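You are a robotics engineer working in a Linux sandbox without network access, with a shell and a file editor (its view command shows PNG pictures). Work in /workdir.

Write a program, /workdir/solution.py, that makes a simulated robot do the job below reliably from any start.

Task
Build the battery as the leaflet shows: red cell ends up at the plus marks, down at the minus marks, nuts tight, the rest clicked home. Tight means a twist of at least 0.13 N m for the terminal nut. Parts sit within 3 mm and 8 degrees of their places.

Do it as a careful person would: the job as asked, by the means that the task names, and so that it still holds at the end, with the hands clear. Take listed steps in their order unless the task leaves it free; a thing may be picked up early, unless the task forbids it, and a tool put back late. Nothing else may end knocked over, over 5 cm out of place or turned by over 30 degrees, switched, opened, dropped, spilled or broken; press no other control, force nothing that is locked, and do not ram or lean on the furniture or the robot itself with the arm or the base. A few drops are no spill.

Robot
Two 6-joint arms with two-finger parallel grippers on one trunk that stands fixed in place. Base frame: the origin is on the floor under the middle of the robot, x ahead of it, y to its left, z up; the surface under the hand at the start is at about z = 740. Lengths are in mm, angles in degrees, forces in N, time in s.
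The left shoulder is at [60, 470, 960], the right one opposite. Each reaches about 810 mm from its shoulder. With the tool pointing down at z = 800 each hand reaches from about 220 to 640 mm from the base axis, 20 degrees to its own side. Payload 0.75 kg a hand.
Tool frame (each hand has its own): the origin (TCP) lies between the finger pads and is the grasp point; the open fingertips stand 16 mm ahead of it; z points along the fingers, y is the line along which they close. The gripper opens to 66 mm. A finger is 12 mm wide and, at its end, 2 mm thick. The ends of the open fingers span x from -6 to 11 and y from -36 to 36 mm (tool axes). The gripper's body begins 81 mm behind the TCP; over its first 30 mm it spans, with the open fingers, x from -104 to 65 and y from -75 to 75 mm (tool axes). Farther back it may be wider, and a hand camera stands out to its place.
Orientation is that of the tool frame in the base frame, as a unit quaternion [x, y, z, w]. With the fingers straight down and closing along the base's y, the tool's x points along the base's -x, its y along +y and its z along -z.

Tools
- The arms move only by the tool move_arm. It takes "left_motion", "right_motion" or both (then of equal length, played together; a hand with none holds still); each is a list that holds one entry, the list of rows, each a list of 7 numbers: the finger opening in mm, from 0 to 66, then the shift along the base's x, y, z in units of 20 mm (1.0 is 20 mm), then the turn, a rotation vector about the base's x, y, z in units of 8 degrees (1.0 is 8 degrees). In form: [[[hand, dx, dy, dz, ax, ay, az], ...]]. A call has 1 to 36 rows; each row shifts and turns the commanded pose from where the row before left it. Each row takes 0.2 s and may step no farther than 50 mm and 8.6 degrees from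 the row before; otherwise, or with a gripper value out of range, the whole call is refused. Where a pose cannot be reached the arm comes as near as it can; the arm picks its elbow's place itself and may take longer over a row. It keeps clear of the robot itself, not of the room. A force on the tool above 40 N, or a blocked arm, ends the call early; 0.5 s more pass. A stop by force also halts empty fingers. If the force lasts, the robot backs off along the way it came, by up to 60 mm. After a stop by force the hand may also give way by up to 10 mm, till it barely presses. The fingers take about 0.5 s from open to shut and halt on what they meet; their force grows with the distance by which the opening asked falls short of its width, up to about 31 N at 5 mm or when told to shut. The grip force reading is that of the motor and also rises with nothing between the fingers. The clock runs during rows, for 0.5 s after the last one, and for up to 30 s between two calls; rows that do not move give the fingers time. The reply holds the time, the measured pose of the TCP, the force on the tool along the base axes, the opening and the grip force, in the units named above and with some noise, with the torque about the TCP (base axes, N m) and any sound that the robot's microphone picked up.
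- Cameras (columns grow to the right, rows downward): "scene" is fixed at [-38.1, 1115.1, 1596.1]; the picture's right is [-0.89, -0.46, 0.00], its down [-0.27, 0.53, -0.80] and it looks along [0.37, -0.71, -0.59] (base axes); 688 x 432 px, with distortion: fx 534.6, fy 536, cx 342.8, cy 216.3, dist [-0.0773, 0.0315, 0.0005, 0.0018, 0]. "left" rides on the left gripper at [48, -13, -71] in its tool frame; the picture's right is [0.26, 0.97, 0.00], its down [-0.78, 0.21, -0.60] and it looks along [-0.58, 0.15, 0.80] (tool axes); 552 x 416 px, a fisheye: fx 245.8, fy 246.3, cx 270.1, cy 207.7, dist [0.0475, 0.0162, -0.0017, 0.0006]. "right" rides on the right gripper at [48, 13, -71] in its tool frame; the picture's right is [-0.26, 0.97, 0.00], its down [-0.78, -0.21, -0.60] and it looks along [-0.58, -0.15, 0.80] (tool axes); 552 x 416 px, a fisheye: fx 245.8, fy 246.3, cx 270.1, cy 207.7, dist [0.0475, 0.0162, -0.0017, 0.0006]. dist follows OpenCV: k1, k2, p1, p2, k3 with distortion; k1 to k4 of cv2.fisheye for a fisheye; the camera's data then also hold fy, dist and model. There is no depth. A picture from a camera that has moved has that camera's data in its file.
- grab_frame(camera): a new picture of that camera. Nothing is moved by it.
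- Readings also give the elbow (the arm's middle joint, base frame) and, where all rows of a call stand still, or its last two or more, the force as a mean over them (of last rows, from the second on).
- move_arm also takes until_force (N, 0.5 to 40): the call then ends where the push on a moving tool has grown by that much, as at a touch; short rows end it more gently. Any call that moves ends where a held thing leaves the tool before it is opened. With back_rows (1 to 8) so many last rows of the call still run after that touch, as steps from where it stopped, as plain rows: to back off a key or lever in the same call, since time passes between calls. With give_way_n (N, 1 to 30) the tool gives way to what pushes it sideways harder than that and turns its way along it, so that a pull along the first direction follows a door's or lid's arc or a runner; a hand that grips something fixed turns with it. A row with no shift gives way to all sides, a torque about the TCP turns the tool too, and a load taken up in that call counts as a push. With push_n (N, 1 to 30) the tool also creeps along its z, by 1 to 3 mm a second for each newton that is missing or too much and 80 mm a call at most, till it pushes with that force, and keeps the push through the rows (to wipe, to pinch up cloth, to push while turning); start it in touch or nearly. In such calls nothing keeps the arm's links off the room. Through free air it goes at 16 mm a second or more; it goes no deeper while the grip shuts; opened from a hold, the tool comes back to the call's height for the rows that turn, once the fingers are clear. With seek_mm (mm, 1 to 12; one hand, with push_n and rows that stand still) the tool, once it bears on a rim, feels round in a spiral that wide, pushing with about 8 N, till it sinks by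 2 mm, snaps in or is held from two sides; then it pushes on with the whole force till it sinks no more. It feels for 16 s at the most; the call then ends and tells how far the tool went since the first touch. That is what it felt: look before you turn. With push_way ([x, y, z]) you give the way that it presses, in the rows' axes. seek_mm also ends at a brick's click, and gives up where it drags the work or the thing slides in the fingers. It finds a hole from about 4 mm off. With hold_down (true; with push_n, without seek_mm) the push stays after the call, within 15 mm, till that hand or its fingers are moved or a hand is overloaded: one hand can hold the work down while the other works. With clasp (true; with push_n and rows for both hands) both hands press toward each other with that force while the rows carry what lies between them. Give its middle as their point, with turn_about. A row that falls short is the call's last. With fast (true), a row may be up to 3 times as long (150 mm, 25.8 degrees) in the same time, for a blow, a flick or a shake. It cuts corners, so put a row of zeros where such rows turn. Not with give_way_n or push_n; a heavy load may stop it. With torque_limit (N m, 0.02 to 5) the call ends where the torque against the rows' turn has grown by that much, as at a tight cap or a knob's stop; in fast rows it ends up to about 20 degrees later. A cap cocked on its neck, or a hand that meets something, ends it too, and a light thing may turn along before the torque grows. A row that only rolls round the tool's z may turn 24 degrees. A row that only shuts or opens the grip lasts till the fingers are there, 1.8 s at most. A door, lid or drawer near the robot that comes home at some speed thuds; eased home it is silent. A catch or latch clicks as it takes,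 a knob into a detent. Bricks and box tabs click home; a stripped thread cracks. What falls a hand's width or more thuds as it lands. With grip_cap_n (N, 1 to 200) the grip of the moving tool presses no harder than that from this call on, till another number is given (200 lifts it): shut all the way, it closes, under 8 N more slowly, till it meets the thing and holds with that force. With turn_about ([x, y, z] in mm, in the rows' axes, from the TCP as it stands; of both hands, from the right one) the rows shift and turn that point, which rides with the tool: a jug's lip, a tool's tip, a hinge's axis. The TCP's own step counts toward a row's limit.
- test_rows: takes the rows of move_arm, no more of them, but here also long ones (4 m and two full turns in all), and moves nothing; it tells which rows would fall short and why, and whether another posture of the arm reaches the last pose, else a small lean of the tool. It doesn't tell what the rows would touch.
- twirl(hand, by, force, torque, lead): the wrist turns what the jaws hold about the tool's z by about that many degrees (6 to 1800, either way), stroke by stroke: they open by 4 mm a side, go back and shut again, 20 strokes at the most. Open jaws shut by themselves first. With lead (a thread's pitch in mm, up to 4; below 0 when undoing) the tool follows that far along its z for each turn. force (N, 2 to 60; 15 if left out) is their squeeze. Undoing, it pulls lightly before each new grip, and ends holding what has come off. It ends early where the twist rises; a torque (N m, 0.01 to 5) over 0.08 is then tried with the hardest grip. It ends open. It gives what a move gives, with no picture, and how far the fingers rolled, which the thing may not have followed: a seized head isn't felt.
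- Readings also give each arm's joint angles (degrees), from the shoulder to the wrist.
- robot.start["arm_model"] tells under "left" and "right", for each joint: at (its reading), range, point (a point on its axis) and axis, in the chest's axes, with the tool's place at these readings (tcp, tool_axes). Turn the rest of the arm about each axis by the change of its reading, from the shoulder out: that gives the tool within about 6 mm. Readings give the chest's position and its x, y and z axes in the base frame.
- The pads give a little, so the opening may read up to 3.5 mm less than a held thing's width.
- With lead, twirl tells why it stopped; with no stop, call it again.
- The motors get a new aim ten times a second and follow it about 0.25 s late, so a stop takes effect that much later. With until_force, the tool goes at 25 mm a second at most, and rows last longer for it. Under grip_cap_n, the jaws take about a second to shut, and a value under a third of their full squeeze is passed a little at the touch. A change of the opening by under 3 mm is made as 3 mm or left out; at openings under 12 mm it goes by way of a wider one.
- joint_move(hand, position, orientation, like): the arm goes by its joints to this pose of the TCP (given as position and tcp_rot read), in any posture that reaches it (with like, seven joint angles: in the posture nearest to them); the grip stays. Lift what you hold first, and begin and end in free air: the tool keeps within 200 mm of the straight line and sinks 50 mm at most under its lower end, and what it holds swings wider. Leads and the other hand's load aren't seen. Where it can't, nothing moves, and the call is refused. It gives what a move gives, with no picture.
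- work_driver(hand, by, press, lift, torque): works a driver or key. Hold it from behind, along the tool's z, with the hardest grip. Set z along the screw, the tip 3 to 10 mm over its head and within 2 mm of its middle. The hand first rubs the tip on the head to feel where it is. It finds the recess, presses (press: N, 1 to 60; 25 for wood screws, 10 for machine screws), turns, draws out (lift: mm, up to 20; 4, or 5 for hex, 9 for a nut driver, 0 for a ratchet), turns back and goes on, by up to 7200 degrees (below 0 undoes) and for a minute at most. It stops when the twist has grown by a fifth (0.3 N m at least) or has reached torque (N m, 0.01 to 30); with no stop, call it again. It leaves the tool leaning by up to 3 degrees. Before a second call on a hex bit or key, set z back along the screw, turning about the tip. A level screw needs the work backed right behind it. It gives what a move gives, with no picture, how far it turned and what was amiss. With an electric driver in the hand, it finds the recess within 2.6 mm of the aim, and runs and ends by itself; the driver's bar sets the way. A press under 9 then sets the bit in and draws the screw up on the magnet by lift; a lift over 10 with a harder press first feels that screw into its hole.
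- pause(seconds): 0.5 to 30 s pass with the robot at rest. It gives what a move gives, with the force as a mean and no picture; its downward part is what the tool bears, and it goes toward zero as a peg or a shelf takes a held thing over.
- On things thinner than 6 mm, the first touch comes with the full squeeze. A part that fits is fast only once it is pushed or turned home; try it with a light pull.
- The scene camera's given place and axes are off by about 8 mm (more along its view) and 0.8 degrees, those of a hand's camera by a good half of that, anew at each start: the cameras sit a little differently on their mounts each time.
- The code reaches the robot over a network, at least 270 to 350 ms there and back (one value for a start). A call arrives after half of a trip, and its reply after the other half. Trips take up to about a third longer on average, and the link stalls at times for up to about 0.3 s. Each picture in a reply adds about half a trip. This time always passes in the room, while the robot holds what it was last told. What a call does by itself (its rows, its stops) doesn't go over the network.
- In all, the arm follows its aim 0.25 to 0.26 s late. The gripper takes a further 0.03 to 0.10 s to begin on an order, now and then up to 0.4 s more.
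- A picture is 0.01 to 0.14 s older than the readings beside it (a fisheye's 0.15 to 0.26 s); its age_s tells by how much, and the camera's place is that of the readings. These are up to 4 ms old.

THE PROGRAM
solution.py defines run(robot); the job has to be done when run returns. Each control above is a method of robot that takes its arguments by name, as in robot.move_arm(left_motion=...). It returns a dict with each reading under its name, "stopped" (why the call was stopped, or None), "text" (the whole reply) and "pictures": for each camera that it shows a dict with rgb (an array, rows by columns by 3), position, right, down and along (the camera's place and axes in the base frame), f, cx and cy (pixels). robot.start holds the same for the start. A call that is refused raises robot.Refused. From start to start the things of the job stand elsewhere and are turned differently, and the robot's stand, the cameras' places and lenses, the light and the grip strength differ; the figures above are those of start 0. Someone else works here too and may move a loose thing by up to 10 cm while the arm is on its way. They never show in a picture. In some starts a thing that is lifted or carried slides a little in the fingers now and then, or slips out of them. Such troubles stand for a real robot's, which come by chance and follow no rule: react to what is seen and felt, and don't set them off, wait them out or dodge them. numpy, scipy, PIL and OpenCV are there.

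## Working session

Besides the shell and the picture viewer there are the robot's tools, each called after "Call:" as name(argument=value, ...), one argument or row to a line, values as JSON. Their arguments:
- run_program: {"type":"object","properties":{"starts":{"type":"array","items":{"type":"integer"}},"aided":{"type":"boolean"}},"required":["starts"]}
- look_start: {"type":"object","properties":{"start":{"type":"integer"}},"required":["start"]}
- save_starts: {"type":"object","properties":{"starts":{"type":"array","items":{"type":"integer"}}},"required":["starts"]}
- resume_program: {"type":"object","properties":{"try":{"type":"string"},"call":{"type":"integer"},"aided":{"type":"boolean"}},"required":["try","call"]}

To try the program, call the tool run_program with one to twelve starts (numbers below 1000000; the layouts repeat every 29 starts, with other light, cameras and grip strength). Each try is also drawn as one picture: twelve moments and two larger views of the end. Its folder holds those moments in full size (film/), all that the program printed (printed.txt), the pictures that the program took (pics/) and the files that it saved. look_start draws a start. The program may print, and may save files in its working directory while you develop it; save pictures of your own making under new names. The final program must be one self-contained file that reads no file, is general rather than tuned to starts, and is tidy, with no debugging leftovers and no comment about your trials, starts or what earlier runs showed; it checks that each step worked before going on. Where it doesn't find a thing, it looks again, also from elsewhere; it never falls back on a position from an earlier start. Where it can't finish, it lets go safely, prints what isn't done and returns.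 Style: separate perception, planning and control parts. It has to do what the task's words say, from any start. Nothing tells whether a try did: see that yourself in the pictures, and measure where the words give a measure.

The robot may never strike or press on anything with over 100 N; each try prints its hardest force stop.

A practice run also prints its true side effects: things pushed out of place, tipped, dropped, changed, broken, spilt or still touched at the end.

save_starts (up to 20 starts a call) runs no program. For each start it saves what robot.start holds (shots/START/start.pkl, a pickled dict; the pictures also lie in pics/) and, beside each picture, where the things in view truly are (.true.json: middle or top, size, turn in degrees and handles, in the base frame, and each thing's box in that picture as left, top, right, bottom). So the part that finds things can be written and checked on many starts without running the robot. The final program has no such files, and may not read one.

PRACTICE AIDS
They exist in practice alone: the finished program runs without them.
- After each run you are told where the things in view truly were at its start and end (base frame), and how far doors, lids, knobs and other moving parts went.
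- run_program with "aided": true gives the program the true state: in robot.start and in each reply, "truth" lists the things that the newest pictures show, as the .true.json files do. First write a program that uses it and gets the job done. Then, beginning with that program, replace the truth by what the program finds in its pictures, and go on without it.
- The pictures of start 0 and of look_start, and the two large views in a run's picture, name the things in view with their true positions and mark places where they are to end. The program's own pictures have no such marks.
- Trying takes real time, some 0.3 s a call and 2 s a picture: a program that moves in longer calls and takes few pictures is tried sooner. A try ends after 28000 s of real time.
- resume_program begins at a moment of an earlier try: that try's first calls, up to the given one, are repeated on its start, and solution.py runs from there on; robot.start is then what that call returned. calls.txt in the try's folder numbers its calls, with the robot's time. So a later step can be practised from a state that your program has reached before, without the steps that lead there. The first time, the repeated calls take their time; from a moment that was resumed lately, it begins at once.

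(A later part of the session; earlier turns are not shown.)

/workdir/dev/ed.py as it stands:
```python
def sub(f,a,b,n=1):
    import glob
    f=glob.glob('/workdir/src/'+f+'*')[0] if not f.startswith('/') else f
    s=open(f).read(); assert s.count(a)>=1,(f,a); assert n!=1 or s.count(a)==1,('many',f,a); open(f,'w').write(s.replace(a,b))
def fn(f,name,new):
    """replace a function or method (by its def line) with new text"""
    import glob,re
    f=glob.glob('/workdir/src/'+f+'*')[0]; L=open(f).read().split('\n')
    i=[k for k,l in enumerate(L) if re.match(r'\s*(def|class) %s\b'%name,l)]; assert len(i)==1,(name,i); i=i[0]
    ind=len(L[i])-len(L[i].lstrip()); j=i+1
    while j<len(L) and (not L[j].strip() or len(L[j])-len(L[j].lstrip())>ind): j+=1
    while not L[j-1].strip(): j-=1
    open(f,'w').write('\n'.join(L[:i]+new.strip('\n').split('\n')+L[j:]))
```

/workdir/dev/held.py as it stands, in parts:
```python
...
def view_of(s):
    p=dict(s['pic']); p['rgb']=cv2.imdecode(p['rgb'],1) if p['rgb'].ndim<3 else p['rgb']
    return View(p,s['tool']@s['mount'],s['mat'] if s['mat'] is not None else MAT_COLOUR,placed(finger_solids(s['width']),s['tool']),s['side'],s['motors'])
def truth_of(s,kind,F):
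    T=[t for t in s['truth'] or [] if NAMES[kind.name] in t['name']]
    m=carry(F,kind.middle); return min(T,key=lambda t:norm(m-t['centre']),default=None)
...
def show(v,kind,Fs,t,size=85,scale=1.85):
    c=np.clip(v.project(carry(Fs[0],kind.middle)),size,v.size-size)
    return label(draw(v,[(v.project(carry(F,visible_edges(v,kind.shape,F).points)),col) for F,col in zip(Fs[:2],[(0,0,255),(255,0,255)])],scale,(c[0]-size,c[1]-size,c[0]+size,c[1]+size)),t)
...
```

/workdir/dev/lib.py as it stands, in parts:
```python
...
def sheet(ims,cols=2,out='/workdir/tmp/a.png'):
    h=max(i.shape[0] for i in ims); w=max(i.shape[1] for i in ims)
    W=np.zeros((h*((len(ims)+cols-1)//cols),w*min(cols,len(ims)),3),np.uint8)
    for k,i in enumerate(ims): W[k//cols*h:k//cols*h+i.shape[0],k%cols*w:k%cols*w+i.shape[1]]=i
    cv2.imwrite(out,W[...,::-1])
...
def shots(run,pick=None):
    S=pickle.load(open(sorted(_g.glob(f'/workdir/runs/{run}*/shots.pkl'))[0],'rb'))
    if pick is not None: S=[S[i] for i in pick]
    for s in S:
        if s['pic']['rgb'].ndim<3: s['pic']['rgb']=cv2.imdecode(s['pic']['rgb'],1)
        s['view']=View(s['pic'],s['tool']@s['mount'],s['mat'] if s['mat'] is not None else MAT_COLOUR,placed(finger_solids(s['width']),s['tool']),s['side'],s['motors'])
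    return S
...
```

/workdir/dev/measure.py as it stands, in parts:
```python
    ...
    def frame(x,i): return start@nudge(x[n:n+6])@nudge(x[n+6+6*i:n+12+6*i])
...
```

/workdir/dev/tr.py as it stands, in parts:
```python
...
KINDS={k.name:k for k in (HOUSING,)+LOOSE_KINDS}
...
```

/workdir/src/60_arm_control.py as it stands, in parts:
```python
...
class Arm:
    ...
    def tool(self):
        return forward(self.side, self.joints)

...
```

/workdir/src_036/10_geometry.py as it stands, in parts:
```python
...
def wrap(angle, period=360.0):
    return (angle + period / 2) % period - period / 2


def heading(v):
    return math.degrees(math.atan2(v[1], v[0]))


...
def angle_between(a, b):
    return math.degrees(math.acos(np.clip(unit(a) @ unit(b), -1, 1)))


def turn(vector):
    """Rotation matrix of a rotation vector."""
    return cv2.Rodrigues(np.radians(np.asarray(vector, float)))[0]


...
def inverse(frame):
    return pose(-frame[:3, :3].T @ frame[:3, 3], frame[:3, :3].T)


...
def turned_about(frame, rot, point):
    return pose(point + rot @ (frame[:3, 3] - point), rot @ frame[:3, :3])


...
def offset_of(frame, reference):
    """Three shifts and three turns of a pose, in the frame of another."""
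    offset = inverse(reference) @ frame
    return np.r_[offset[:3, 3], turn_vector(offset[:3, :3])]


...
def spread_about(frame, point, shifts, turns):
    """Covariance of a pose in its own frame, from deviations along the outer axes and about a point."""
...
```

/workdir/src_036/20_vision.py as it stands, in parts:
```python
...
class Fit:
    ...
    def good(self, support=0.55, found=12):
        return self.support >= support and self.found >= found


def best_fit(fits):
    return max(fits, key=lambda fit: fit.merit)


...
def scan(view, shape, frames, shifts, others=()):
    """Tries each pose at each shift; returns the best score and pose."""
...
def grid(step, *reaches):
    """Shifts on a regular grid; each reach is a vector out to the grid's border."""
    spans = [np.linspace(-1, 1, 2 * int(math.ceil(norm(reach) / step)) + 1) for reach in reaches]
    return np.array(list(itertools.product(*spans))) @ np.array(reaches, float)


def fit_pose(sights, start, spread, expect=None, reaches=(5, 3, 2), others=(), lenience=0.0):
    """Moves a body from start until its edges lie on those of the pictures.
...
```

```bash
cd /workdir; grep -v "housing \(left\|right\)" runs/043_start14/log.txt | head -60 | cut -c1-200; tail -2 runs/043_start14/log.txt
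```

```text
  #851 look cover s0 sup 0.97 111 [695.6 -156.2 756.2] err [6.6 7.8 1.2] tilt 1/0 yaw 1.1 
  #853 again cover s1 sup 1.00 113 [695.0 -156.2 755.8] err [6.0 7.8 0.8] tilt 0/0 yaw 1.2 
  #853 pick inf None None 
  #853 push 16.1 right [705.8 -225.1 759.0] [0.6 0.5 -0.6] [653.0 -143.1 759.0] [686.4 -90.1 740.8] 69.0
** #854 moved battery cover [ 716. -207.  755.] 106.0 0
  #855 hover cover s2 sup 0.12 8 [693.9 -156.6 753.7] err [-22.1 50.4 -1.3] tilt 0/0 yaw -0.9 
Once more: the cover is no longer where it was.
!! #855 Trouble the cover is no longer where it was | complete:222 fit:234 bring:203 fetch:193 pick:173 push:215 come_over:183
  #890 look cover s17 sup 1.00 113 [721.2 -198.8 756.9] err [5.2 8.2 1.9] tilt 0/0 yaw 1.1 
  #892 again cover s18 sup 1.00 111 [721.0 -199.6 755.5] err [5.0 7.4 0.5] tilt 0/0 yaw 1.0 
  #892 pick inf None None 
  #892 push 26.0 right [693.4 -135.7 759.0] [0.6 0.3 -0.7] [696.1 -242.5 759.0] [754.4 -265.5 740.5] 147.3
  #894 hover cover s19 sup 0.87 94 [721.0 -200.2 756.7] err [5.0 6.8 1.7] tilt 0/0 yaw 1.0 
  #899 hooked [0.1 -0.5 -1.5] [-10.2 -6.9 4.6]
** #900 moved battery cover [ 747. -276.  755.] 140.0 0
  #900 pushed [3.6 -105.9 -0.9] [4.1 2.5 -3.8]
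  #904 look cover s20 sup 1.00 107 [754.0 -267.8 756.6] err [6.0 8.2 1.6] tilt 0/0 yaw 0.7 
  #907 again cover s21 sup 1.00 110 [754.0 -269.0 755.3] err [6.0 7.0 0.3] tilt 0/0 yaw 0.5 
  #907 pick inf None None 
  #907 push 21.3 right [737.3 -202.2 759.0] [0.8 0.0 -0.6] [731.0 -260.7 759.0] [762.8 -312.5 740.3] 154.7
  #909 hover cover s22 sup 0.96 73 [754.2 -270.2 756.9] err [6.2 5.8 1.9] tilt 1/0 yaw 0.2 
  #914 hooked [1.9 0.9 3.6] [-2.5 -2.3 3.0]
Once more: something is in the way at the cover.
!! #914 Trouble something is in the way at the cover | complete:222 fit:234 bring:203 fetch:193 pick:173 push:219
  #919 look cover s23 sup 0.32 36 [751.2 64.1 755.1] err [3.2 340.1 0.1] tilt 0/0 yaw -55.9 
  #922 look cover s24 sup 1.00 108 [753.7 -268.2 755.8] err [5.7 7.8 0.8] tilt 0/0 yaw 0.7 
  #925 again cover s25 sup 1.00 110 [753.6 -268.8 755.0] err [5.6 7.2 -0.0] tilt 0/0 yaw 0.6 
  #925 pick inf None None 
  #925 push 23.0 right [695.2 -230.8 759.0] [0.6 0.2 -0.8] [720.4 -283.9 759.0] [782.4 -292.7 740.0] 160.7
  #927 hover cover s26 sup 1.00 70 [755.2 -268.9 756.9] err [7.2 7.1 1.9] tilt 1/0 yaw 0.6 
  #931 hooked [-1.3 1.0 -0.7] [-0.4 0.6 2.6]
** #932 moved battery cover [ 776. -301.  755.] 152.0 0
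  #932 pushed [22.8 -50.5 -1.6] [-10.7 -1.7 2.8]
  #936 look cover s27 sup 0.89 99 [782.7 -292.5 757.0] err [6.7 8.5 2.0] tilt 1/0 yaw 1.2 
  #940 again cover s28 sup 1.00 114 [782.5 -293.8 756.6] err [6.5 7.2 1.6] tilt 0/0 yaw 1.1 
  #940 pick 22.1 right 66.0 [0.7 -0.0 -0.7]
  #942 hover cover s29 sup 0.99 104 [783.6 -294.0 759.6] err [7.6 7.0 4.6] tilt 1/0 yaw 1.0 
  #946 grip 57.8 55 [0.5 1.3 0.1 15.4 0.5 -0.0]
** #947 moved battery cover [ 779. -300.  869.] 153.0 2
  #948 held cover s30 sup 0.12 10 [786.7 -285.1 871.1] err [7.7 14.9 2.1] tilt 12/2 yaw 9.9 [0.4 0.1 -1.5 -0.1 -0.2 0.1]
** #950 moved battery cover [480. -36. 923.] -16.0 72
** #951 moved battery cover [295.  62. 871.] -92.0 10
  #952 held cover s31 sup 0.14 12 [289.3 65.8 872.0] err [-5.7 3.8 1.0] tilt 1/10 yaw 9.8 [0.1 0.1 -1.7 0.0 -0.3 0.0]
  #954 held cover s32 sup 0.15 13 [287.9 7.2 869.8] err [-5.1 4.2 1.8] tilt 2/11 yaw 9.0 [-0.9 0.0 -0.7 -0.0 0.7 0.1]
  #954 aim housing s32 sup 0.90 130 [291.8 -27.7 788.2] err [2.8 5.3 2.2] tilt 1/0 yaw 0.5 [0.2 -0.0 0.3 0.1 -0.1 0.2]
  #954 place [-0.7 1.5 40.9]
  #957 held cover s33 sup 0.21 18 [287.1 5.4 856.8] err [-4.9 3.4 0.8] tilt 0/10 yaw 9.4 [-0.1 0.0 -1.3 0.0 0.2 0.1]
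  #957 aim housing s33 sup 0.91 118 [291.7 -27.8 788.1] err [2.7 5.2 2.1] tilt 1/0 yaw 0.7 [0.1 -0.1 -0.1 0.1 -0.1 0.1]
  #957 place [0.7 0.4 28.7]
  #959 held cover s34 sup 0.15 13 [286.1 6.0 858.2] err [-4.9 3.0 1.2] tilt 1/10 yaw 9.0 [-0.3 -0.1 -1.1 -0.0 0.3 0.2]
  #959 aim housing s34 sup 0.89 118 [291.3 -28.1 787.9] err [2.3 4.9 1.9] tilt 1/0 yaw 0.8 [0.3 -0.4 -0.2 0.1 -0.0 0.1]
  #959 place [-0.3 0.3 30.2]
Once more: the cover has swung in the fingers.
!! #959 Trouble the cover has swung in the fingers | complete:222 fit:237 insert:130 aim:77 measure:71
  #962 held cover s35 sup 0.15 13 [286.9 5.9 873.0] err [-5.1 2.9 1.0] tilt 1/10 yaw 9.1 [0.3 0.0 -1.3 -0.1 0.1 0.1]
  #964 held cover s36 sup 0.13 11 [287.0 64.1 874.6] err [-6.0 3.1 1.6] tilt 0/10 yaw 8.8 [0.1 0.1 -1.2 -0.1 0.2 -0.0]
  #966 held cover s37 sup 0.11 9 [288.1 6.0 866.8] err [-5.9 3.0 1.8] tilt 1/10 yaw 9.3 [-0.4 0.0 -0.9 -0.1 0.5 0.1]
  #966 aim housing s37 sup 0.93 127 [291.1 -28.3 787.9] err [2.1 4.7 1.9] tilt 1/0 yaw 0.4 [0.2 -0.4 -0.1 0.1 -0.1 -0.1]
  #966 place [-0.1 1.9 38.5]
  #970 held cover s38 sup 0.15 13 [287.7 5.8 857.2] err [-5.3 2.8 1.2] tilt 1/10 yaw 9.0 [0.2 0.0 -1.2 -0.1 0.1 0.1]
RESULT 17 clicks 4 cpu 109
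calls 1158 t 2542.0 real 573
```

```bash
cd /workdir; grep -v "housing \(left\|right\)" runs/043_start14/log.txt | sed -n 61,125p | grep -v "^\*\*\|aim hous\|place \[" | cut -c1-170; cat src/48_scene.py
```

```text
  #974 held cover s39 sup 0.21 18 [287.2 4.6 858.5] err [-5.8 2.6 0.5] tilt 1/10 yaw 9.4 [-0.2 -0.0 -1.3 0.0 0.3 0.1]
Once more: the cover has swung in the fingers.
!! #974 Trouble the cover has swung in the fingers | complete:222 fit:237 insert:130 aim:77 measure:71
  #977 held cover s40 sup 0.16 14 [287.8 4.2 873.6] err [-5.2 3.2 1.6] tilt 1/10 yaw 9.3 [-0.2 -0.0 -1.0 -0.1 0.4 0.1]
  #979 held cover s41 sup 0.19 16 [287.8 65.4 876.7] err [-5.2 2.4 1.7] tilt 0/10 yaw 8.9 [0.4 0.2 -1.2 -0.1 0.2 -0.0]
  #981 held cover s42 sup 0.22 19 [288.1 8.0 866.6] err [-4.9 3.0 1.6] tilt 1/10 yaw 8.2 [-0.3 0.2 -1.3 0.0 0.4 -0.1]
  #983 held cover s43 sup 0.24 20 [286.6 4.4 858.2] err [-6.4 3.4 2.2] tilt 1/10 yaw 9.1 [0.0 0.2 -1.2 0.0 0.3 -0.2]
  #987 held cover s44 sup 0.12 10 [285.0 6.5 859.8] err [-5.0 2.5 1.8] tilt 1/10 yaw 8.8 [0.2 0.2 -0.7 -0.2 0.4 -0.1]
Once more: the cover has swung in the fingers.
!! #987 Trouble the cover has swung in the fingers | complete:222 fit:237 insert:130 aim:77 measure:71
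  #990 held cover s45 sup 0.13 11 [286.4 7.7 871.7] err [-4.6 2.7 1.7] tilt 1/10 yaw 8.6 [0.1 0.2 -0.8 -0.2 0.4 -0.1]
  #992 held cover s46 sup 0.14 12 [288.4 65.1 877.2] err [-5.6 2.1 2.2] tilt 0/10 yaw 8.6 [0.7 0.2 -1.1 -0.2 0.1 -0.1]
  #994 held cover s47 sup 0.17 14 [288.7 4.8 868.5] err [-5.3 2.8 2.5] tilt 1/10 yaw 8.4 [-0.3 0.1 -0.7 -0.1 0.5 0.1]
  #998 held cover s48 sup 0.13 11 [287.0 5.6 858.9] err [-5.0 2.6 0.9] tilt 1/9 yaw 8.3 [-0.3 0.1 -0.9 -0.1 0.5 0.0]
  #1002 held cover s49 sup 0.14 12 [287.1 5.4 859.3] err [-5.9 2.4 1.3] tilt 1/10 yaw 8.4 [-0.4 0.1 -1.0 -0.1 0.6 -0.0]
Once more: the cover has swung in the fingers.
!! #1002 Trouble the cover has swung in the fingers | complete:222 fit:237 insert:130 aim:77 measure:71
  #1005 held cover s50 sup 0.12 10 [288.0 4.5 872.7] err [-5.0 2.5 1.7] tilt 1/10 yaw 8.3 [-0.0 0.1 -0.8 -0.1 0.4 0.0]
  #1007 held cover s51 sup 0.20 17 [286.2 64.7 875.3] err [-5.8 1.7 1.3] tilt 0/9 yaw 8.0 [0.6 0.2 -1.4 -0.0 -0.0 -0.1]
  #1009 held cover s52 sup 0.14 12 [287.9 5.9 867.1] err [-5.1 2.9 3.1] tilt 1/9 yaw 8.3 [-0.3 0.1 -0.9 -0.1 0.6 0.0]
  #1013 held cover s53 sup 0.14 12 [285.4 4.6 857.9] err [-5.6 2.6 0.9] tilt 1/9 yaw 8.1 [-0.5 0.2 -0.5 -0.2 0.7 -0.0]
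  #1014 lower 23.2 [0.0 0.7 25.8] F [-0.7 1.5 1.7]
  #1015 lower 18.8 [0.4 1.0 20.3] F [-1.0 -1.8 1.1]
  #1016 lower 13.3 [-0.2 1.2 16.0] F [-0.5 -0.6 2.2]
  #1017 lower 9.0 [-0.4 1.0 11.4] F [-0.3 -1.0 2.1]
  #1018 lower 4.4 [-1.8 1.6 9.7] F [0.2 0.3 4.4]
  #1019 lower 6.7 [-0.4 0.5 8.1] F [0.8 0.0 4.0]
  #1020 lower 1.1 [-1.4 1.0 6.7] F [-1.8 -0.5 6.2]
  #1021 lower 3.7 [-1.3 0.9 6.5] F [-2.1 0.3 6.8]
  #1022 lower 3.5 [0.1 0.4 4.6] F [0.4 1.9 7.8]
  #1023 lower -1.5 [-1.4 0.8 3.9] F [-2.0 -2.4 7.3]
  #1024 lower 0.9 [-1.5 1.0 3.9] F [-0.1 -1.1 7.3]
  #1025 lower 0.9 [-1.3 1.2 3.5] F [1.3 1.4 9.8]
  #1026 held cover s54 sup 0.95 72 [289.0 5.4 832.0] err [1.0 3.4 0.0] tilt 1/2 yaw 0.7 [0.7 2.6 0.3 0.8 0.1 -3.4]
  #1027 push 9 [-0.6 3.4 3.4] [0.2 -0.5 11.8]
  #1028 push 15 [0.1 3.2 0.0] [1.1 0.1 15.2]
  #1029 push 20 [0.2 3.4 -0.4] [-0.4 -0.5 20.8]
  #1030 push 25 [0.9 2.2 -2.9] [-2.0 -1.5 24.4]
  #1031 push 30 [1.3 2.5 -5.3] [-2.0 0.5 27.4]
  #1035 seated cover s55 sup 1.00 106 [285.7 4.7 827.7] err [0.7 2.7 -1.3] tilt 0/0 yaw 1.3 [-0.2 -0.1 1.3 -0.2 0.3 -0.2]
  #1045 press 15 [4.1 -2.2 0.3] [2.0 -2.5 16.9]
   #1046 move_arm 2322.5 ['heard: snap']
  #1046 press 20 [4.7 -2.2 -0.9] [1.1 -1.0 19.8]
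# ======================================================================================
# PERCEPTION 6: exact poses of parts on the table, in the hand and in the housing
# ======================================================================================

VIEW_SPREAD = np.diag([1.5, 1.5, 1.5, 0.7, 0.7, 0.7])**2
LENIENCE = 0.28


def find_part(view, kind, spot, reach=16.0):
    """The best fit of a part around a spot of the table, however it rests."""
    step = 2.0 + kind.radius / 60
    shifts = grid(step, reach * EX, reach * EY)
    fits = []
    for rest, _ in kind.rests:
        period = 1 if kind.is_round and abs(rest[2, 2]) > 0.5 else 360
        period = 180 if period == 360 and len(kind.twins) == 2 and abs(rest[2, 2]) > 0.5 else period
        lifts = (0, 13) if kind.tilts or kind is NUT and period == 1 else (0,)
        frames = [flat_pose([*spot[:2], TABLE + lift], yaw) @ rest for lift in lifts
                  for yaw in np.arange(0, period, min(12, 350 / kind.radius))]
        starts = [scan(view, kind.shape, frames, shifts)[1]]
        if kind.tilts:
            middle = carry(starts[0], kind.middle)
            frames = [turned_about(starts[0], turn(bearing(way) * tilt), middle)
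                      for way in range(0, 360, 45) for tilt in (10, 20)]
            starts.append(scan(view, kind.shape, frames, grid(2, 4 * EX, 4 * EY, 4 * EZ))[1])
        for start in starts:
            tilt = 10 if kind.tilts else 2.5
            spread = spread_about(start, carry(start, kind.middle), (10, 10, 8), (tilt, tilt, 10))
            fits.append(fit_pose([(view, kind.shape)], start, spread, reaches=(8, 5, 3, 2)))
    fit = best_fit(fits)
    if kind is HOUSING or fit.good(0.72):
        return fit
    leaning = find_leaning(view, kind, spot)
    return leaning if leaning.good(0.7) and leaning.merit > fit.merit + 0.08 else fit


def find_leaning(view, kind, spot):
    """The best fit of a part that has fallen and lies on or against something."""
    if kind.is_round:
        rots = [turn(bearing(way) * tilt) for tilt in range(6, 180, 12)
                for way in np.arange(0, 360, 13 / math.sin(math.radians(tilt)))]
    else:
        tilts = [0 * EX] + [bearing(way) * 16 for way in range(0, 360, 60)]
        rots = [turn(tilt) @ turn(EZ * yaw) @ rest[:3, :3]
                for rest, _ in kind.rests for yaw in range(0, 360, 12) for tilt in tilts]
    reach, starts = 8 + 0.6 * min(kind.radius, 40), []
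    shifts = grid(3, reach * EX, reach * EY)
    for rot in rots:
        height = TABLE + 10 - ((kind.corners - kind.middle) @ rot[2]).min()
        middle = view.on_level([view.project(spot)], height)[0]
        starts.append(scan(view, kind.shape, [pose(middle - rot @ kind.middle, rot)], shifts))
    fits = []
    for _, start in sorted(starts, key=lambda start: -start[0])[:8]:
        spread = spread_about(start, carry(start, kind.middle), (10, 10, 10), (10, 10, 10))
        fits.append(fit_pose([(view, kind.shape)], start, spread, reaches=(8, 5, 3, 2)))
    return best_fit(fits)


def refit(view, kind, fit):
    """Takes one more view of a part that is thought to lie still."""
    start = scan(view, kind.shape, [fit.pose], grid(1.5, 6 * EX, 6 * EY))[1]
    return fit_pose([(view, kind.shape)], start, fit.covariance + VIEW_SPREAD, fit.pose)


def levelled(kind, fit):
    """The pose set straight if the part seems to rest on a level surface."""
    frame, middle = fit.pose, carry(fit.pose, kind.middle)
    up = max((sign * axis for axis in frame[:3, :3].T for sign in (-1, 1)), key=lambda axis: axis[2])
    if kind.is_round and abs(frame[2, 2]) < 0.1:
        return turned_about(frame, turn_onto(frame[:3, 2], frame[:3, 2] * [1, 1, 0]), middle)
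    return turned_about(frame, turn_onto(up, EZ), middle) if angle_between(up, EZ) < 5 else frame


def fit_in_hand(view, tool, load, others=()):
    """The pose of a held part in the tool's frame. Between the pads it can only slide and swing."""
    shape, expect = load.kind.held_shape, tool @ load.pose

    def fit_from(start, spread):
        return fit_pose([(view, shape)], start, spread_about(load.pose, TIP, *spread), expect, others=others, lenience=LENIENCE)

    fit = fit_from(expect, ((1.5, 0.3, 1.5), (1.0, 2.0, 0.8)))
    shifts = grid(1.2, 11 * tool[:3, 0], 11 * tool[:3, 2])
    for enough, reach in ((0.88, 32), (0.55, 92)):
        if fit.merit < enough:
            starts = sorted((scan(view, shape, [tool @ turned_about(load.pose, turn(EY * swing), TIP)], shifts, others)
                             for swing in range(-reach, reach + 1, 4)), key=lambda start: -start[0])
            slid = best_fit(fit_from(start, ((5, 0.4, 5), (1.5, reach / 2, 1.0))) for _, start in starts[:4])
            fit = slid if slid.good(0.7) and slid.merit > fit.merit + 0.06 else fit
    fit.pose = inverse(tool) @ fit.pose
    return fit


def nut_way_up(view, tool, load):
    """The held nut the way up that it looks, if one of its ends shows: its top is plain, its foot has a collar."""
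    flipped = load._replace(pose=turned_about(load.pose, turn(EY * 180), carry(load.pose, 9 * EZ)))
    sight = unit(carry(inverse(tool), view.eye[:3, 3]) - TIP)
    foot_shows, top_shows = sorted((load, flipped), key=lambda option: option.pose[:3, 2] @ sight)
    if top_shows.pose[:3, 2] @ sight < 0.5:
        return load
    spokes = [[bearing(way) * radius + 14 * EZ for radius in np.arange(4.2, 8.1, 0.5)] for way in range(0, 360, 15)]
    pixels = view.project(carry(tool @ fit_in_hand(view, tool, top_shows).pose, spokes))
    unevenness = np.percentile(np.ptp(np.log(view.sample(pixels).sum(-1) + 20), axis=1), 65)
    return top_shows if unevenness < 0.3 else foot_shows


def fit_offered(view, kind, frame, tool):
    """The pose of a part that the other hand holds out in front of this tool."""
    start = scan(view, kind.held_shape, [frame], grid(1.2, 10 * tool[:3, 0], 10 * tool[:3, 1]))[1]
    return fit_pose([(view, kind.held_shape)], start, [3, 3, 3, 1.2, 1.2, 1.2], frame, lenience=LENIENCE)


class Scene:
    """What is known: the table, the motors' offsets, the housing's pose and the parts in it."""

    def __init__(self):
        self.table, self.calibration = Table(), Calibration()
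        self.fitted, self.laid = [], []

    @property
    def housing(self):
        return self.calibration.housing

    def bodies(self):
        return [(HOUSING, pose())] + [(seat.kind, seat.pose) for seat in self.fitted]

    def assembly_solids(self):
        return [solid for kind, frame in self.bodies() for solid in placed(kind.solids, self.housing @ frame)]

    def laid_solids(self):
        return [solid for kind, frame in self.laid for solid in placed(kind.solids, frame)]

    def assembly_shape(self, eye, also=()):
        bodies = self.bodies() + list(also)
        solids = [placed(kind.solids, frame) for kind, frame in bodies]
        edges = Edges()
        for index, (kind, frame) in enumerate(bodies):
            others = itertools.chain(*solids[:index], *solids[index + 1:])
            edges += kind.shape(carry(inverse(frame), eye)).moved(frame).unhidden(eye, others, 0.7)
        return edges

    def fit_housing(self, view, reach=0.0, swing=0.0, others=()):
        """Fits the housing with the parts in it, within so many mm and degrees of where it was."""
        start = self.housing
        if reach:
            frames = [start @ flat_pose((0, 0, 0), yaw) for yaw in np.arange(-swing, swing + 1, 4)]
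            start = scan(view, self.assembly_shape, frames, grid(2.5, reach * EX, reach * EY), others)[1]
        shift, spin = np.sqrt(self.calibration.doubt(view.side)) + [2.0, 0.7]
        spread = [shift + 3, shift + 3, shift, spin, spin, spin + 3]
        return fit_pose([(view, self.assembly_shape)], start, spread, reaches=(8, 5, 3, 2), others=others)

    def follow_housing(self, view, start, others):
        """Fits the housing where it was in the last picture or, failing that, a little aside."""
        sights = [(view, self.assembly_shape)]
        fit = fit_pose(sights, start, [1.5, 1.5, 1, 0.4, 0.4, 0.6], others=others)
        if fit.good(0.6, 25):
            return fit
        frames = [start @ flat_pose((0, 0, 0), yaw) for yaw in range(-6, 7, 2)]
        start = scan(view, self.assembly_shape, frames, grid(1.5, 9 * EX, 9 * EY), others)[1]
        moved = fit_pose(sights, start, [3, 3, 2, 0.4, 0.4, 2], reaches=(6, 3, 2), others=others)
        return moved if moved.support > fit.support + 0.15 else fit

    def fit_in_seat(self, view, seat, housing):
        """Fits a part in its seat or on its way into it."""
        frame = housing @ seat.pose
        others = [solid.moved(housing @ at) for kind, at in self.bodies() for solid in kind.solids]
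        start = scan(view, seat.kind.shape, [frame], np.outer(np.arange(0, seat.travel + 2, 1.5), EZ), others)[1]
        fits = [fit_pose([(view, seat.kind.shape)], at, [0.5, 0.5, 4, 1.5, 1.5, 1], others=others) for at in (frame, start)]
        return fits[1] if fits[1].merit > fits[0].merit + 0.1 else fits[0]
```

```bash
cd /workdir; cat src/75_fitting.py src/77_screwing.py
```

```text
# ======================================================================================
# CONTROL 3: fitting a held part into its seat
# ======================================================================================

SEARCH = np.array([(0, 0), (0, 0), (1.2, 0), (-1.2, 0), (0, 1.2), (0, -1.2), (0, 0)])
PUSHES = (9, 15, 20, 25, 30)


class Fitting:
    """Brings the load of one arm into a seat."""

    def __init__(self, hands, seat, stance):
        self.hands, self.scene, self.seat, self.stance = hands, hands.scene, seat, stance
        self.arm, self.housing = hands.arms[stance.side], hands.scene.housing
        self.goal = inverse(self.housing) @ shifted(stance.tool @ self.arm.load.pose, -seat.release * EZ)
        low = seat.kind.corners[np.argmin(seat.kind.corners @ self.goal[2, :3])]
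        self.foot = np.array([0, 0, low[2]])
        self.unseen = 0
        self.top = STUD_TOP + 2 if seat.kind is CELL else seat.travel + 10

    def tool_at(self, height, aside=(0, 0)):
        """The tool's pose with the part so high above its seat."""
        return self.housing @ pose([*aside, height]) @ self.goal @ inverse(self.arm.load.pose)

    def foot_in_hand(self):
        return carry(self.arm.load.pose, self.foot)

    def place(self):
        """Where the part's foot is now, from its seat, along the housing's axes."""
        foot = carry(inverse(self.housing) @ self.arm.tool @ self.arm.load.pose, self.foot)
        return foot - carry(self.goal, self.foot)

    def best_sight(self):
        """A pose near the seat, at the safe height, from which the load hides little of the housing."""
        arm, options = self.arm, []
        above = raised(arm.side, self.tool_at(self.seat.travel + 20), arm.outline)
        view = copy.copy(self.scene.table.glances[-1].view)
        for shift in grid(60, 60 * EX, 60 * EY):
            tool = within_reach(arm.side, shifted(above, shift))
            view.eye = tool @ arm.mount
            view.blinds = placed(finger_solids(arm.width) + placed(arm.load.kind.solids, arm.load.pose), tool)
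            count = len(visible_edges(view, self.scene.assembly_shape, self.housing))
            cost = 0.5 * norm(shift) - min(count, 200) + 1.5 * max(TRUNK_FRONT + 90 - tool[0, 3], 0)
            options.append(Stance(cost, arm.side, None, tool, None))
        return cheapest(options).tool

    def approach(self):
        self.hands.travel(self.arm, self.best_sight())
        view = self.hands.look(self.arm)
        self.hands.feel_load(self.arm, view)
        housing = self.hands.see_housing(self.arm, view)
        if housing is None or norm(gap(housing, self.housing)[0]) > 12:
            raise Trouble("the housing is no longer where it was")
        self.housing = housing
        self.hands.travel(self.arm, self.tool_at(self.top))

    def measure(self):
        """Finds the part and the housing in one picture."""
        view = self.arm.look()
        seen = self.hands.feel_load(self.arm, view, placed(HOUSING.solids[:1], self.housing))
        fit = self.scene.follow_housing(view, self.housing, self.arm.load_solids())
        trace_fit("aim", HOUSING, fit, view, None, offset_of(fit.pose, self.housing))
        if fit.good(0.45, 25):
            self.housing = fit.pose
        elif fit.expected > 60:
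            raise Trouble("the housing is no longer where it was")
        trace("place", self.place())
        swing = angle_between(self.tool_at(0)[:3, 2], self.stance.tool[:3, 2])
        self.unseen = 0 if seen else self.unseen + 1
        if swing > min(12, self.seat.most_lean + 2) or self.unseen > 2:
            raise Trouble(f"the {self.seat.name} has swung in the fingers")

    def aim(self, height, within, aside=(0, 0)):
        """Lines the part up at a height above its seat."""
        arm = self.arm
        for _ in range(3):
            self.measure()
            target = self.tool_at(height, aside)
            if norm(self.place()[:2] - aside) < within and norm(gap(target, arm.tool)[1]) < 0.5 + within:
                break
            arm.settle(target, within, self.foot_in_hand())
            self.hands.check_load(arm)

    def lower(self, depth, aside=(0, 0), patience=3):
        """Lowers the part stage by stage until it is at a height or stalls; returns its height then.

        It is only pressed if it stalls where it should go on.
        """
        arm, stalls = self.arm, 0
        while stalls < patience and self.place()[2] > depth + 1.5:
            height = self.place()[2]
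            goal = max(height - (3 if stalls else 7 if patience > 1 else 12), depth - 1.5)
            arm.follow(arm.line_to(self.tool_at(goal, aside), 5), False, 0, -3.5 * stalls * EZ, self.foot_in_hand())
            self.hands.check_load(arm)
            trace("lower", goal, self.place(), "F", arm.force)
            stalls = stalls + 1 if self.place()[2] > height - min(0.4 * (height - goal), 4) else 0
            on_rim = stalls and self.place()[2] > self.seat.travel - 3
            if on_rim and (norm(self.place()[:2]) > 2 or stalls > 1 and self.seat.kind is BOARD):
                break
        self.scene.calibration.loosen(1.5)
        return self.place()[2]

    def back_up(self, height):
        self.hands.move(self.arm, self.arm.line_to(self.tool_at(height + 4 * self.arm.adrift), 5))
        if self.arm.adrift:
            self.arm.sync()

    def seek(self):
        """Lets the robot feel round for the mouth, with the part bearing lightly on its rim."""
        self.arm.send([], 2, push_n=4, seek_mm=3, push_way=[0, 0, -1])
        self.arm.lose_aim()
        trace("sought", self.place(), self.hands.rig.reply["stopped"])
        self.hands.check_load(self.arm)

    def is_caught(self):
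        """Whether the part is seen to be in its seat's mouth."""
        self.measure()
        aside, height = norm(self.place()[:2]), self.place()[2]
        return height + 0.8 * aside * (self.seat.kind is NUT) < self.seat.caught

    def insert(self):
        """Gets the part into its seat's mouth and down as far as it goes freely, feeling round if it catches."""
        seat = self.seat
        for aside in SEARCH:
            if self.place()[2] > seat.travel + 20:
                self.aim(self.top, 2.0)
                if self.lower(seat.travel + 7, patience=1) > seat.travel + 12:
                    self.back_up(self.top)
                    continue
            self.aim(seat.travel + 4, 0.8, aside)
            if self.lower(seat.release, aside) < min(seat.caught, seat.release + 3) or self.is_caught():
                return
            if seat.kind in (BOARD, FUSE) and norm(self.place()[:2]) < 3.5:
                self.seek()
                if self.is_caught():
                    return
            self.back_up(seat.travel + 6)
        raise Trouble(f"the {seat.name} does not go into its seat")

    def push(self):
        """Pushes the part in ever harder, until it clicks or slides in the fingers."""
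        arm, clicks, start = self.arm, self.hands.rig.clicks, self.place()[:2]
        for force in PUSHES:
            done = arm.bear(force, self.foot_in_hand(), 3)
            trace("push", force, self.place(), arm.force)
            if not done or self.hands.rig.clicks > clicks or self.place()[2] < -3.5 or norm(self.place()[:2] - start) > 3:
                break

    def let_go(self):
        self.arm.bear(0, self.foot_in_hand(), 2)
        self.hands.let_go(self.arm, self.arm.load.width + 8)


# ======================================================================================
# CONTROL 4: screwing a nut down
# ======================================================================================

NUT_START, NUT_LEAD, STROKE, MOST_STROKES = 5.0, 0.8, 140.0, 16
NUT_OPENING = 38.0
TIGHT_READING = 0.3  # N m, of which about 0.1 are the wrist's own friction


class Screwing:
    """Turns the nut that a hand has set on its stud, stroke by stroke, until it is tight."""

    def __init__(self, hands, seat, arm, housing):
        self.hands, self.scene, self.seat, self.arm, self.housing = hands, hands.scene, seat, arm, housing
        self.point = np.array([*arm.load.pose[:2, 3], TIP[2]]) if arm.load else TIP
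        self.upright = turn_onto(self.arm.tool[:3, 2], -EZ) @ self.arm.tool[:3, :3] @ turn(-EZ * self.arm.joints[5])
        self.turned = 0.0

    def tool_at(self, roll):
        rot = self.upright @ turn(EZ * roll)
        return pose(carry(self.housing, [*self.seat.pose[:2, 3], STUD_TOP]) - rot @ self.point, rot)

    def pressed_at(self, roll):
        """Joint angles with the hand rolled on, a hair lower than it is."""
        tool = self.tool_at(roll)
        tool[2, 3] = self.arm.tool[2, 3] - 0.5
        return joints_for(self.arm.side, tool, self.arm.joints)

    def path_to(self, roll):
        q, path = self.arm.joints, []
        for between in np.linspace(q[5], roll, int(abs(roll - q[5]) / 8.3) + 2)[1:]:
            q = joints_for(self.arm.side, self.tool_at(between), q)
            path.append(q)
        return path

    def stroke(self, push):
        """Turns the nut; tells whether it began to resist."""
        before = self.arm.joints[5]
        free = self.arm.follow(self.path_to(STROKE), False, 0, -push * EZ, self.point, torque_limit=0.12)
        self.turned += self.arm.joints[5] - before
        return not free

    def tighten(self, push):
        """Turns on by small steps, pressing the housing onto the table; returns the highest twist read."""
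        arm, twists = self.arm, [0.0]
        arm.bear(push, self.point, 2)
        while max(twists) < TIGHT_READING and len(twists) < 14 and sum(twist > 0.2 for twist in twists) < 6:
            arm.follow([self.pressed_at(arm.joints[5] + 5)], False, 3, -push * EZ, self.point)
            twists.append(arm.moment[2] if arm.width > 15 else 0.0)
            trace("twist", arm.joints[5], arm.width, 100 * arm.moment[2], arm.force, carry(arm.tool, self.point)[2] - TABLE)
        arm.bear(0, self.point, 2)
        return max(twists)

    def regrip(self):
        """Opens, turns back, finds the nut and the housing again and shuts."""
        arm = self.arm
        self.hands.let_go(arm, NUT_OPENING)
        if arm.adrift:
            arm.sync()
        self.point = np.array([2.5, 0, TIP[2]])
        self.hands.move(arm, self.path_to(-STROKE))
        view = arm.look()
        nut = shifted(self.seat.pose, max(NUT_START - self.turned / 360 * NUT_LEAD, 0) * EZ)
        shape = functools.partial(self.scene.assembly_shape, also=[(NUT, nut)])
        stud = carry(self.housing, self.seat.pose[:3, 3])
        for swings in ([0], range(-45, 6, 3)):
            frames = [turned_about(self.housing, turn(EZ * swing), stud) for swing in swings]
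            start = scan(view, shape, frames, grid(2, 6 * EX, 6 * EY))[1]
            fit = fit_pose([(view, shape)], start, [3, 3, 1, 0.4, 0.4, 2], reaches=(6, 3, 2))
            trace_fit("regrip", HOUSING, fit, view, None, offset_of(fit.pose, self.housing))
            if fit.good(0.5, 25):
                self.housing = fit.pose
                break
        arm.settle(self.tool_at(-STROKE), 1.0, self.point, 0 * EZ)
        if not 15 < arm.grip(0) < 22:
            raise Trouble("the nut is not on its stud")

    def screw(self):
        push = 9
        if not self.arm.load:
            self.regrip()
        for _ in range(MOST_STROKES):
            resists = self.stroke(4 if self.arm.load else 0)
            trace("stroke", resists, self.turned, carry(self.arm.tool, self.point) - carry(self.tool_at(0), self.point), self.arm.force, 100 * self.arm.moment[2])
            self.regrip()
            if resists:
                if self.tighten(push) > (TIGHT_READING if push < 12 else TIGHT_READING - 0.05):
                    return
                push = 14
                self.regrip()
        raise Trouble("the nut does not get tight")

    def run(self):
        try:
            self.screw()
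        finally:
            self.hands.let_go(self.arm, NUT_OPENING)
            self.scene.calibration.put_housing(self.housing, 4)
```

```bash
cd /workdir; for s in 12 13 17 18 19 21; do echo == $s; grep -B14 -m1 "has swung" runs/039_start$s/log.txt | grep "held\|grip\|pick\|!!\|place" | cut -c1-160; done; cat dev/held.py
```

```text
== 12
  #1291 grip 56.3 55 [-0.9 -0.8 -0.5 -10.1 -0.2 -0.0]
  #1293 held cover s309 sup 0.36 29 [743.1 -226.7 874.6] err [3.1 4.3 -2.4] tilt 8/1 yaw 6.9 [-1.1 -0.3 -0.0 1.2 -0.1 0.9]
  #1295 held cover s310 sup 0.39 31 [379.2 -75.5 875.3] err [1.2 3.5 0.3] tilt 2/8 yaw 6.4 [-1.4 -0.4 0.6 1.1 0.9 1.0]
  #1297 held cover s311 sup 0.40 32 [316.1 -16.0 865.9] err [1.1 4.0 0.9] tilt 1/7 yaw 6.0 [-1.2 -0.3 0.4 1.2 0.7 0.8]
  #1297 place [-1.7 2.7 38.8]
  #1301 held cover s312 sup 0.38 30 [318.9 -16.4 856.9] err [0.9 4.6 -0.1] tilt 1/8 yaw 5.9 [-1.2 -0.3 0.2 1.2 0.5 0.8]
  #1301 place [1.1 0.6 29.6]
  #1305 held cover s313 sup 0.38 30 [316.3 -18.3 858.1] err [0.3 3.7 0.1] tilt 1/8 yaw 6.6 [-1.0 -0.3 0.5 1.1 0.5 0.9]
  #1305 place [-1.7 0.6 30.8]
== 13
  #600 held disc s170 sup 0.87 26 [271.6 25.7 838.0] err [-0.4 1.7 2.0] tilt 9/8 [-1.5 2.1 1.2 8.5 5.3 -0.1]
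  #600 place [0.1 0.4 18.9]
  #602 held disc s171 sup 0.90 27 [270.0 24.7 839.7] err [-0.0 0.7 0.7] tilt 1/1 [0.3 -0.2 -0.2 1.2 0.8 -0.1]
  #602 place [-0.2 -1.6 20.1]
  #606 held disc s172 sup 1.00 30 [271.7 24.8 843.3] err [-0.3 0.8 1.3] tilt 0/1 [0.1 -0.1 -0.0 0.3 0.1 0.0]
  #606 place [1.2 -0.4 23.5]
  #608 held disc s173 sup 0.97 30 [271.3 26.2 843.3] err [0.3 0.2 2.3] tilt 2/1 [-0.3 0.7 0.2 0.8 1.7 -0.4]
  #608 place [-0.5 0.6 23.0]
== 17
  #630 held disc s185 sup 0.88 36 [276.8 36.0 850.9] err [-4.2 -1.0 1.9] tilt 0/1 [-0.0 0.0 -0.0 -0.0 0.0 0.0]
  #630 place [-0.0 3.2 30.8]
  #634 held disc s186 sup 0.93 38 [273.5 30.2 839.3] err [-4.5 -0.8 1.3] tilt 1/1 [-0.1 -0.0 -0.2 -0.1 0.2 0.0]
  #634 place [1.4 -3.5 19.2]
  #638 held disc s187 sup 0.90 37 [274.9 34.7 842.9] err [-4.1 -0.3 1.9] tilt 0/0 [-0.1 -0.0 -0.2 0.0 0.0 0.0]
  #638 place [-0.1 0.9 22.6]
  #643 held disc s188 sup 0.95 37 [276.8 37.2 837.3] err [-4.2 0.2 1.3] tilt 15/14 [1.3 1.4 0.8 10.8 -10.9 0.0]
  #643 place [-0.0 2.7 17.7]
== 18
  #481 held spacer s136 sup 0.23 21 [666.1 248.9 869.7] err [3.1 -3.1 0.7] tilt 11/7 yaw 0.1 [-0.2 0.4 -0.0 0.7 -0.6 -1.5]
  #484 held spacer s137 sup 0.19 18 [353.3 72.7 855.5] err [2.3 -1.3 0.5] tilt 2/10 yaw 1.5 [-0.5 -0.0 -0.1 0.2 -0.2 -0.5]
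  #487 held spacer s138 sup 0.29 27 [292.4 7.0 851.7] err [1.4 -1.0 0.7] tilt 1/10 yaw 0.4 [-0.6 0.2 0.1 0.5 0.2 -0.9]
  #487 place [1.8 -4.3 41.1]
  #491 held spacer s139 sup 0.33 31 [293.5 11.9 841.2] err [0.5 -1.1 0.2] tilt 0/10 yaw 0.1 [-0.4 0.2 0.2 0.6 0.2 -0.9]
  #491 place [0.4 0.7 30.7]
  #495 held spacer s140 sup 0.33 31 [292.3 9.2 843.4] err [0.3 -0.8 1.4] tilt 1/10 yaw 0.7 [-0.0 0.1 0.5 0.5 0.3 -1.0]
  #495 place [1.1 -2.6 32.5]
== 19
== 21
  #1229 pick 8.0 right 43 [-0.4 0.7 -0.6]
  #1236 grip 28.0 29 [-1.3 -3.5 -1.9 0.5 0.2 -0.4]
  #1238 held fuse s347 sup 0.98 40 [333.7 -186.5 864.1] err [-0.3 -2.5 0.1] tilt 89/90 yaw 84.9 [-1.6 -0.1 0.1 -0.3 -0.6 -0.5]
  #1240 held fuse s348 sup 0.98 43 [293.2 -56.8 876.8] err [-1.8 3.2 0.8] tilt 17/1 yaw 0.0 [6.2 0.1 0.1 0.1 -16.3 -0.1]
  #1242 held fuse s349 sup 0.90 37 [293.2 -64.8 818.0] err [-0.8 -0.8 1.0] tilt 15/17 yaw -0.8 [-5.8 0.0 1.8 0.1 15.6 -0.6]
  #1242 place [6.7 -1.1 29.1]
  #1245 held fuse s350 sup 0.93 39 [293.6 -56.2 801.3] err [-1.4 3.8 -3.7] tilt 17/1 yaw 0.6 [7.1 0.2 -4.3 0.6 -16.6 0.8]
  #1245 place [-12.1 0.0 12.6]
"""replay in-hand fits with true and disturbed priors"""
from tr import *
import sys,glob
def all_shots(pats):
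    for p in pats:
        for d in sorted(glob.glob(f'/workdir/runs/{p}*/shots.pkl')):
            r=d.split('/')[-2]; S=pickle.load(open(d,'rb'))
            for i,s in enumerate(S): yield r,i,s
def view_of(s):
    p=dict(s['pic']); p['rgb']=cv2.imdecode(p['rgb'],1) if p['rgb'].ndim<3 else p['rgb']
    return View(p,s['tool']@s['mount'],s['mat'] if s['mat'] is not None else MAT_COLOUR,placed(finger_solids(s['width']),s['tool']),s['side'],s['motors'])
def truth_of(s,kind,F):
    T=[t for t in s['truth'] or [] if NAMES[kind.name] in t['name']]
    m=carry(F,kind.middle); return min(T,key=lambda t:norm(m-t['centre']),default=None)
def differ(kind,A,B):
    d=norm(carry(A,kind.corners[[0,-1]].mean(0))-carry(B,kind.corners[[0,-1]].mean(0)))
    ends=np.array([[0,0,kind.corners[:,2].min()],[0,0,kind.corners[:,2].max()]]) if kind.is_round else kind.corners
    return np.linalg.norm(carry(A,ends)-carry(B,ends),axis=1).max()
def show(v,kind,Fs,t,size=85,scale=1.85):
    c=np.clip(v.project(carry(Fs[0],kind.middle)),size,v.size-size)
    return label(draw(v,[(v.project(carry(F,visible_edges(v,kind.shape,F).points)),col) for F,col in zip(Fs[:2],[(0,0,255),(255,0,255)])],scale,(c[0]-size,c[1]-size,c[0]+size,c[1]+size)),t)
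if __name__=='__main__':
    ims=[]
    rng=np.random.default_rng(0); R=collections.defaultdict(list); only=sys.argv[2].split(',') if len(sys.argv)>2 else None
    for r,i,s in all_shots(sys.argv[1].split(',')):
        f=[f for f in s.get('fits',[]) if f[0]=='held']
        if (r=='034_start25' and 130<i<151) or (r=='034_start17' and 116<i<120) or (r=='034_start26' and 154<i<163): continue
        if not f or (only and f[0][1] not in only): continue
        kind=KINDS[f[0][1]]; v=view_of(s); tool=s['tool']; load=Load(kind,s['load'][1],0)
        fit=fit_in_hand(v,tool,load); F=tool@fit.pose; t=truth_of(s,kind,F)
        te=abs(angle_between(F[:3,2],EZ)-t['tilt']) if t else 0
        key=kind.name+('-' if kind is CELL and load.pose[2,2]>0 else '')
        res=[]
        for k in range(2):
            d=rng.uniform(-1,1,3)*[6,6,15]
            p=shifted(turned_about(fit.pose,turn(EY*d[2]*(0.3 if kind.is_long else 1)),TIP),[d[0],0,d[1]])
            g=fit_in_hand(v,tool,Load(kind,p,0)); res.append((differ(kind,g.pose,fit.pose),g.support))
            if res[-1][0]>2.5 and g.support>.65 and len(ims)<16: ims.append(show(v,kind,[F,tool@g.pose,tool@p],'%s %d %.2f %.2f d%.1f'%(r[9:],i,fit.merit,g.merit,res[-1][0])))
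        R[key].append((fit.support,te,res,r[:3]+':'+r[9:]+'/%d'%i,differ(kind,fit.pose,load.pose)))
    for k,L in sorted(R.items()):
        sup=np.array([x[0] for x in L]); res=np.array([y for x in L for y in x[2]])
        print('%-8s n=%3d sup min %.2f p10 %.2f med %.2f | tilt err>3: %s | disturbed: ok %.2f, wrong-with-sup>.7 %.2f, med %.1f'%(k,len(L),sup.min(),np.percentile(sup,10),np.median(sup),
            sum(x[1]>3 for x in L),(res[:,0]<1.5).mean(),((res[:,0]>=2.5)&(res[:,1]>.7)).mean(),np.median(res[:,0])))
        print('    weak',' '.join('%s=%.2f'%(x[3],x[0]) for x in sorted(L)[:5] if x[0]<.7),'| tilt',' '.join('%s=%.0f'%(x[3],x[1]) for x in L if x[1]>3)[:300])
    if ims: sheet(ims,4)
```

```bash
cd /workdir/dev; cat > e1.py <<'EOF'
from ed import *
fn('48','fit_in_hand','''
def fit_in_hand(view, tool, load, others=()):
    """The pose of a held part in the tool's frame. Between the pads it can slide and swing, and it may sit askew."""
    shape, expect = load.kind.held_shape, tool @ load.pose

    def fit_from(start, prior, shifts, turns):
        spread = spread_about(load.pose, TIP, shifts, turns)
        return fit_pose([(view, shape)], start, spread, prior, others=others, lenience=LENIENCE)

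    def search(skews, swings, spread):
        frames = [tool @ turned_about(load.pose, turn(EX * skew) @ turn(EY * swing), TIP - 4 * EZ)
                  for skew in skews for swing in swings]
        shifts = grid(1.2, 11 * tool[:3, 0], 11 * tool[:3, 2])
        starts = sorted((scan(view, shape, [frame], shifts, others) for frame in frames), key=lambda start: -start[0])
        return best_fit(fit_from(start, expect, *spread) for _, start in starts[:4])

    fit = fit_from(expect, expect, (1.5, 0.3, 1.5), (1.0, 2.0, 0.8))
    for enough, skews, reach, spread in ((0.88, [0], 32, ((5, 0.4, 5), (1.5, 16, 1))),
                                         (0.7, [-15, -10, -5, 5, 10, 15], 12, ((4, 2, 4), (10, 8, 2))),
                                         (0.55, [0], 92, ((5, 0.4, 5), (1.5, 46, 1)))):
        if fit.merit < enough:
            other = search(skews, range(-reach, reach + 1, 4), spread)
            fit = other if other.good(0.7) and other.merit > fit.merit + 0.06 else fit
    fit.pose = inverse(tool) @ fit.pose
    return fit
''')
sub('48','''    def fit_from(start, prior, shifts, turns):
        spread = spread_about(load.pose, TIP, shifts, turns)
        return fit_pose([(view, shape)], start, spread, prior, others=others, lenience=LENIENCE)
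''','''    def fit_from(start, shifts, turns):
        spread = spread_about(load.pose, TIP, shifts, turns)
        return fit_pose([(view, shape)], start, spread, expect, others=others, lenience=LENIENCE)
''')
sub('48','fit_from(start, expect, *spread)','fit_from(start, *spread)')
sub('48','fit_from(expect, expect, (1.5','fit_from(expect, (1.5')
EOF
python e1.py; cat > t_skew.py <<'EOF'
from held import *
ims=[]
for run,idx in (('039_start12',(309,311,313)),('039_start18',(136,138,140)),('043_start14',(30,33,40)),('039_start21',(347,348,349,350)),('039_start17',(188,)),('039_start13',(170,))):
    S=pickle.load(open(f'/workdir/runs/{run}/shots.pkl','rb'))
    for i in idx:
        s=S[i]; kind=KINDS[s['load'][0]]; v=view_of(s); load=Load(kind,s['load'][1],0); t0=time.time()
        fit=fit_in_hand(v,s['tool'],load); F=s['tool']@fit.pose; t=truth_of(s,kind,F)
        print(run,i,kind.name,'sup %.2f merit %.2f'%(fit.support,fit.merit),offset_of(fit.pose,load.pose),'tilt %.0f/%s'%(angle_between(F[:3,2],EZ),t['tilt']),'yaw %.1f'%wrap(heading(F[:3,0])-t['yaw'],180),'%.1fs'%(time.time()-t0))
        if i in (309,136,30,348,349,350,347,188): ims.append(show(v,kind,[s['tool']@load.pose,F],'%s %d'%(run,i),*((140,1.3) if kind.is_long else (65,2.8))))
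sheet(ims,4)
EOF
python t_skew.py
```

```text
039_start12 309 cover sup 1.00 merit 1.04 [-1.07  7.05  0.76  8.45  0.46 -5.48] tilt 0/1 yaw 0.5 0.4s
039_start12 311 cover sup 0.99 merit 0.99 [-1.    7.    0.61  8.38  0.35 -5.44] tilt 8/7 yaw -0.3 0.3s
039_start12 313 cover sup 1.00 merit 1.00 [-1.02  6.97  0.54  8.37  0.35 -5.36] tilt 8/8 yaw 0.4 0.3s
039_start18 136 spacer sup 0.84 merit 0.84 [-1.59  0.56  1.24 10.22  0.49 -1.65] tilt 8/7 yaw -0.1 0.4s
039_start18 138 spacer sup 0.88 merit 0.86 [-1.42  0.59  1.17 10.44  0.48 -1.58] tilt 10/10 yaw -0.3 0.4s
039_start18 140 spacer sup 0.83 merit 0.83 [-1.2   0.57  1.33 10.65  0.38 -1.56] tilt 11/10 yaw 0.2 0.4s
043_start14 30 cover sup 1.00 merit 1.04 [-0.04  9.68 -0.99  8.75  0.54 -8.62] tilt 3/2 yaw 1.2 0.3s
043_start14 33 cover sup 1.00 merit 1.02 [-0.2   9.52 -1.25  9.04  0.2  -8.29] tilt 9/10 yaw 1.1 0.3s
043_start14 40 cover sup 0.97 merit 0.99 [-0.11  9.33 -1.6   9.1  -0.23 -8.02] tilt 10/10 yaw 1.2 0.3s
039_start21 347 fuse sup 1.00 merit 0.94 [-1.58 -0.09  0.12 -0.24 -0.63 -0.35] tilt 89/90 yaw -88.0 0.1s
039_start21 348 fuse sup 0.95 merit 0.89 [  6.17   0.07   0.08   0.11 -16.26  -0.05] tilt 17/1 yaw 0.0 0.1s
039_start21 349 fuse sup 0.88 merit 0.79 [-5.8   0.01  1.86  0.08 15.6  -0.77] tilt 15/17 yaw -1.0 0.1s
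039_start21 350 fuse sup 0.95 merit 0.88 [  7.11   0.16  -4.48   0.62 -16.71   0.76] tilt 17/1 yaw 0.6 0.1s
039_start17 188 disc sup 0.92 merit 0.83 [  1.28   1.42   0.84  10.7  -10.9    0.02] tilt 15/14 yaw 71.9 0.1s
039_start13 170 disc sup 0.90 merit 0.76 [-1.41  1.88  1.02  8.3   5.3  -0.12] tilt 9/8 yaw 60.9 0.1s
```

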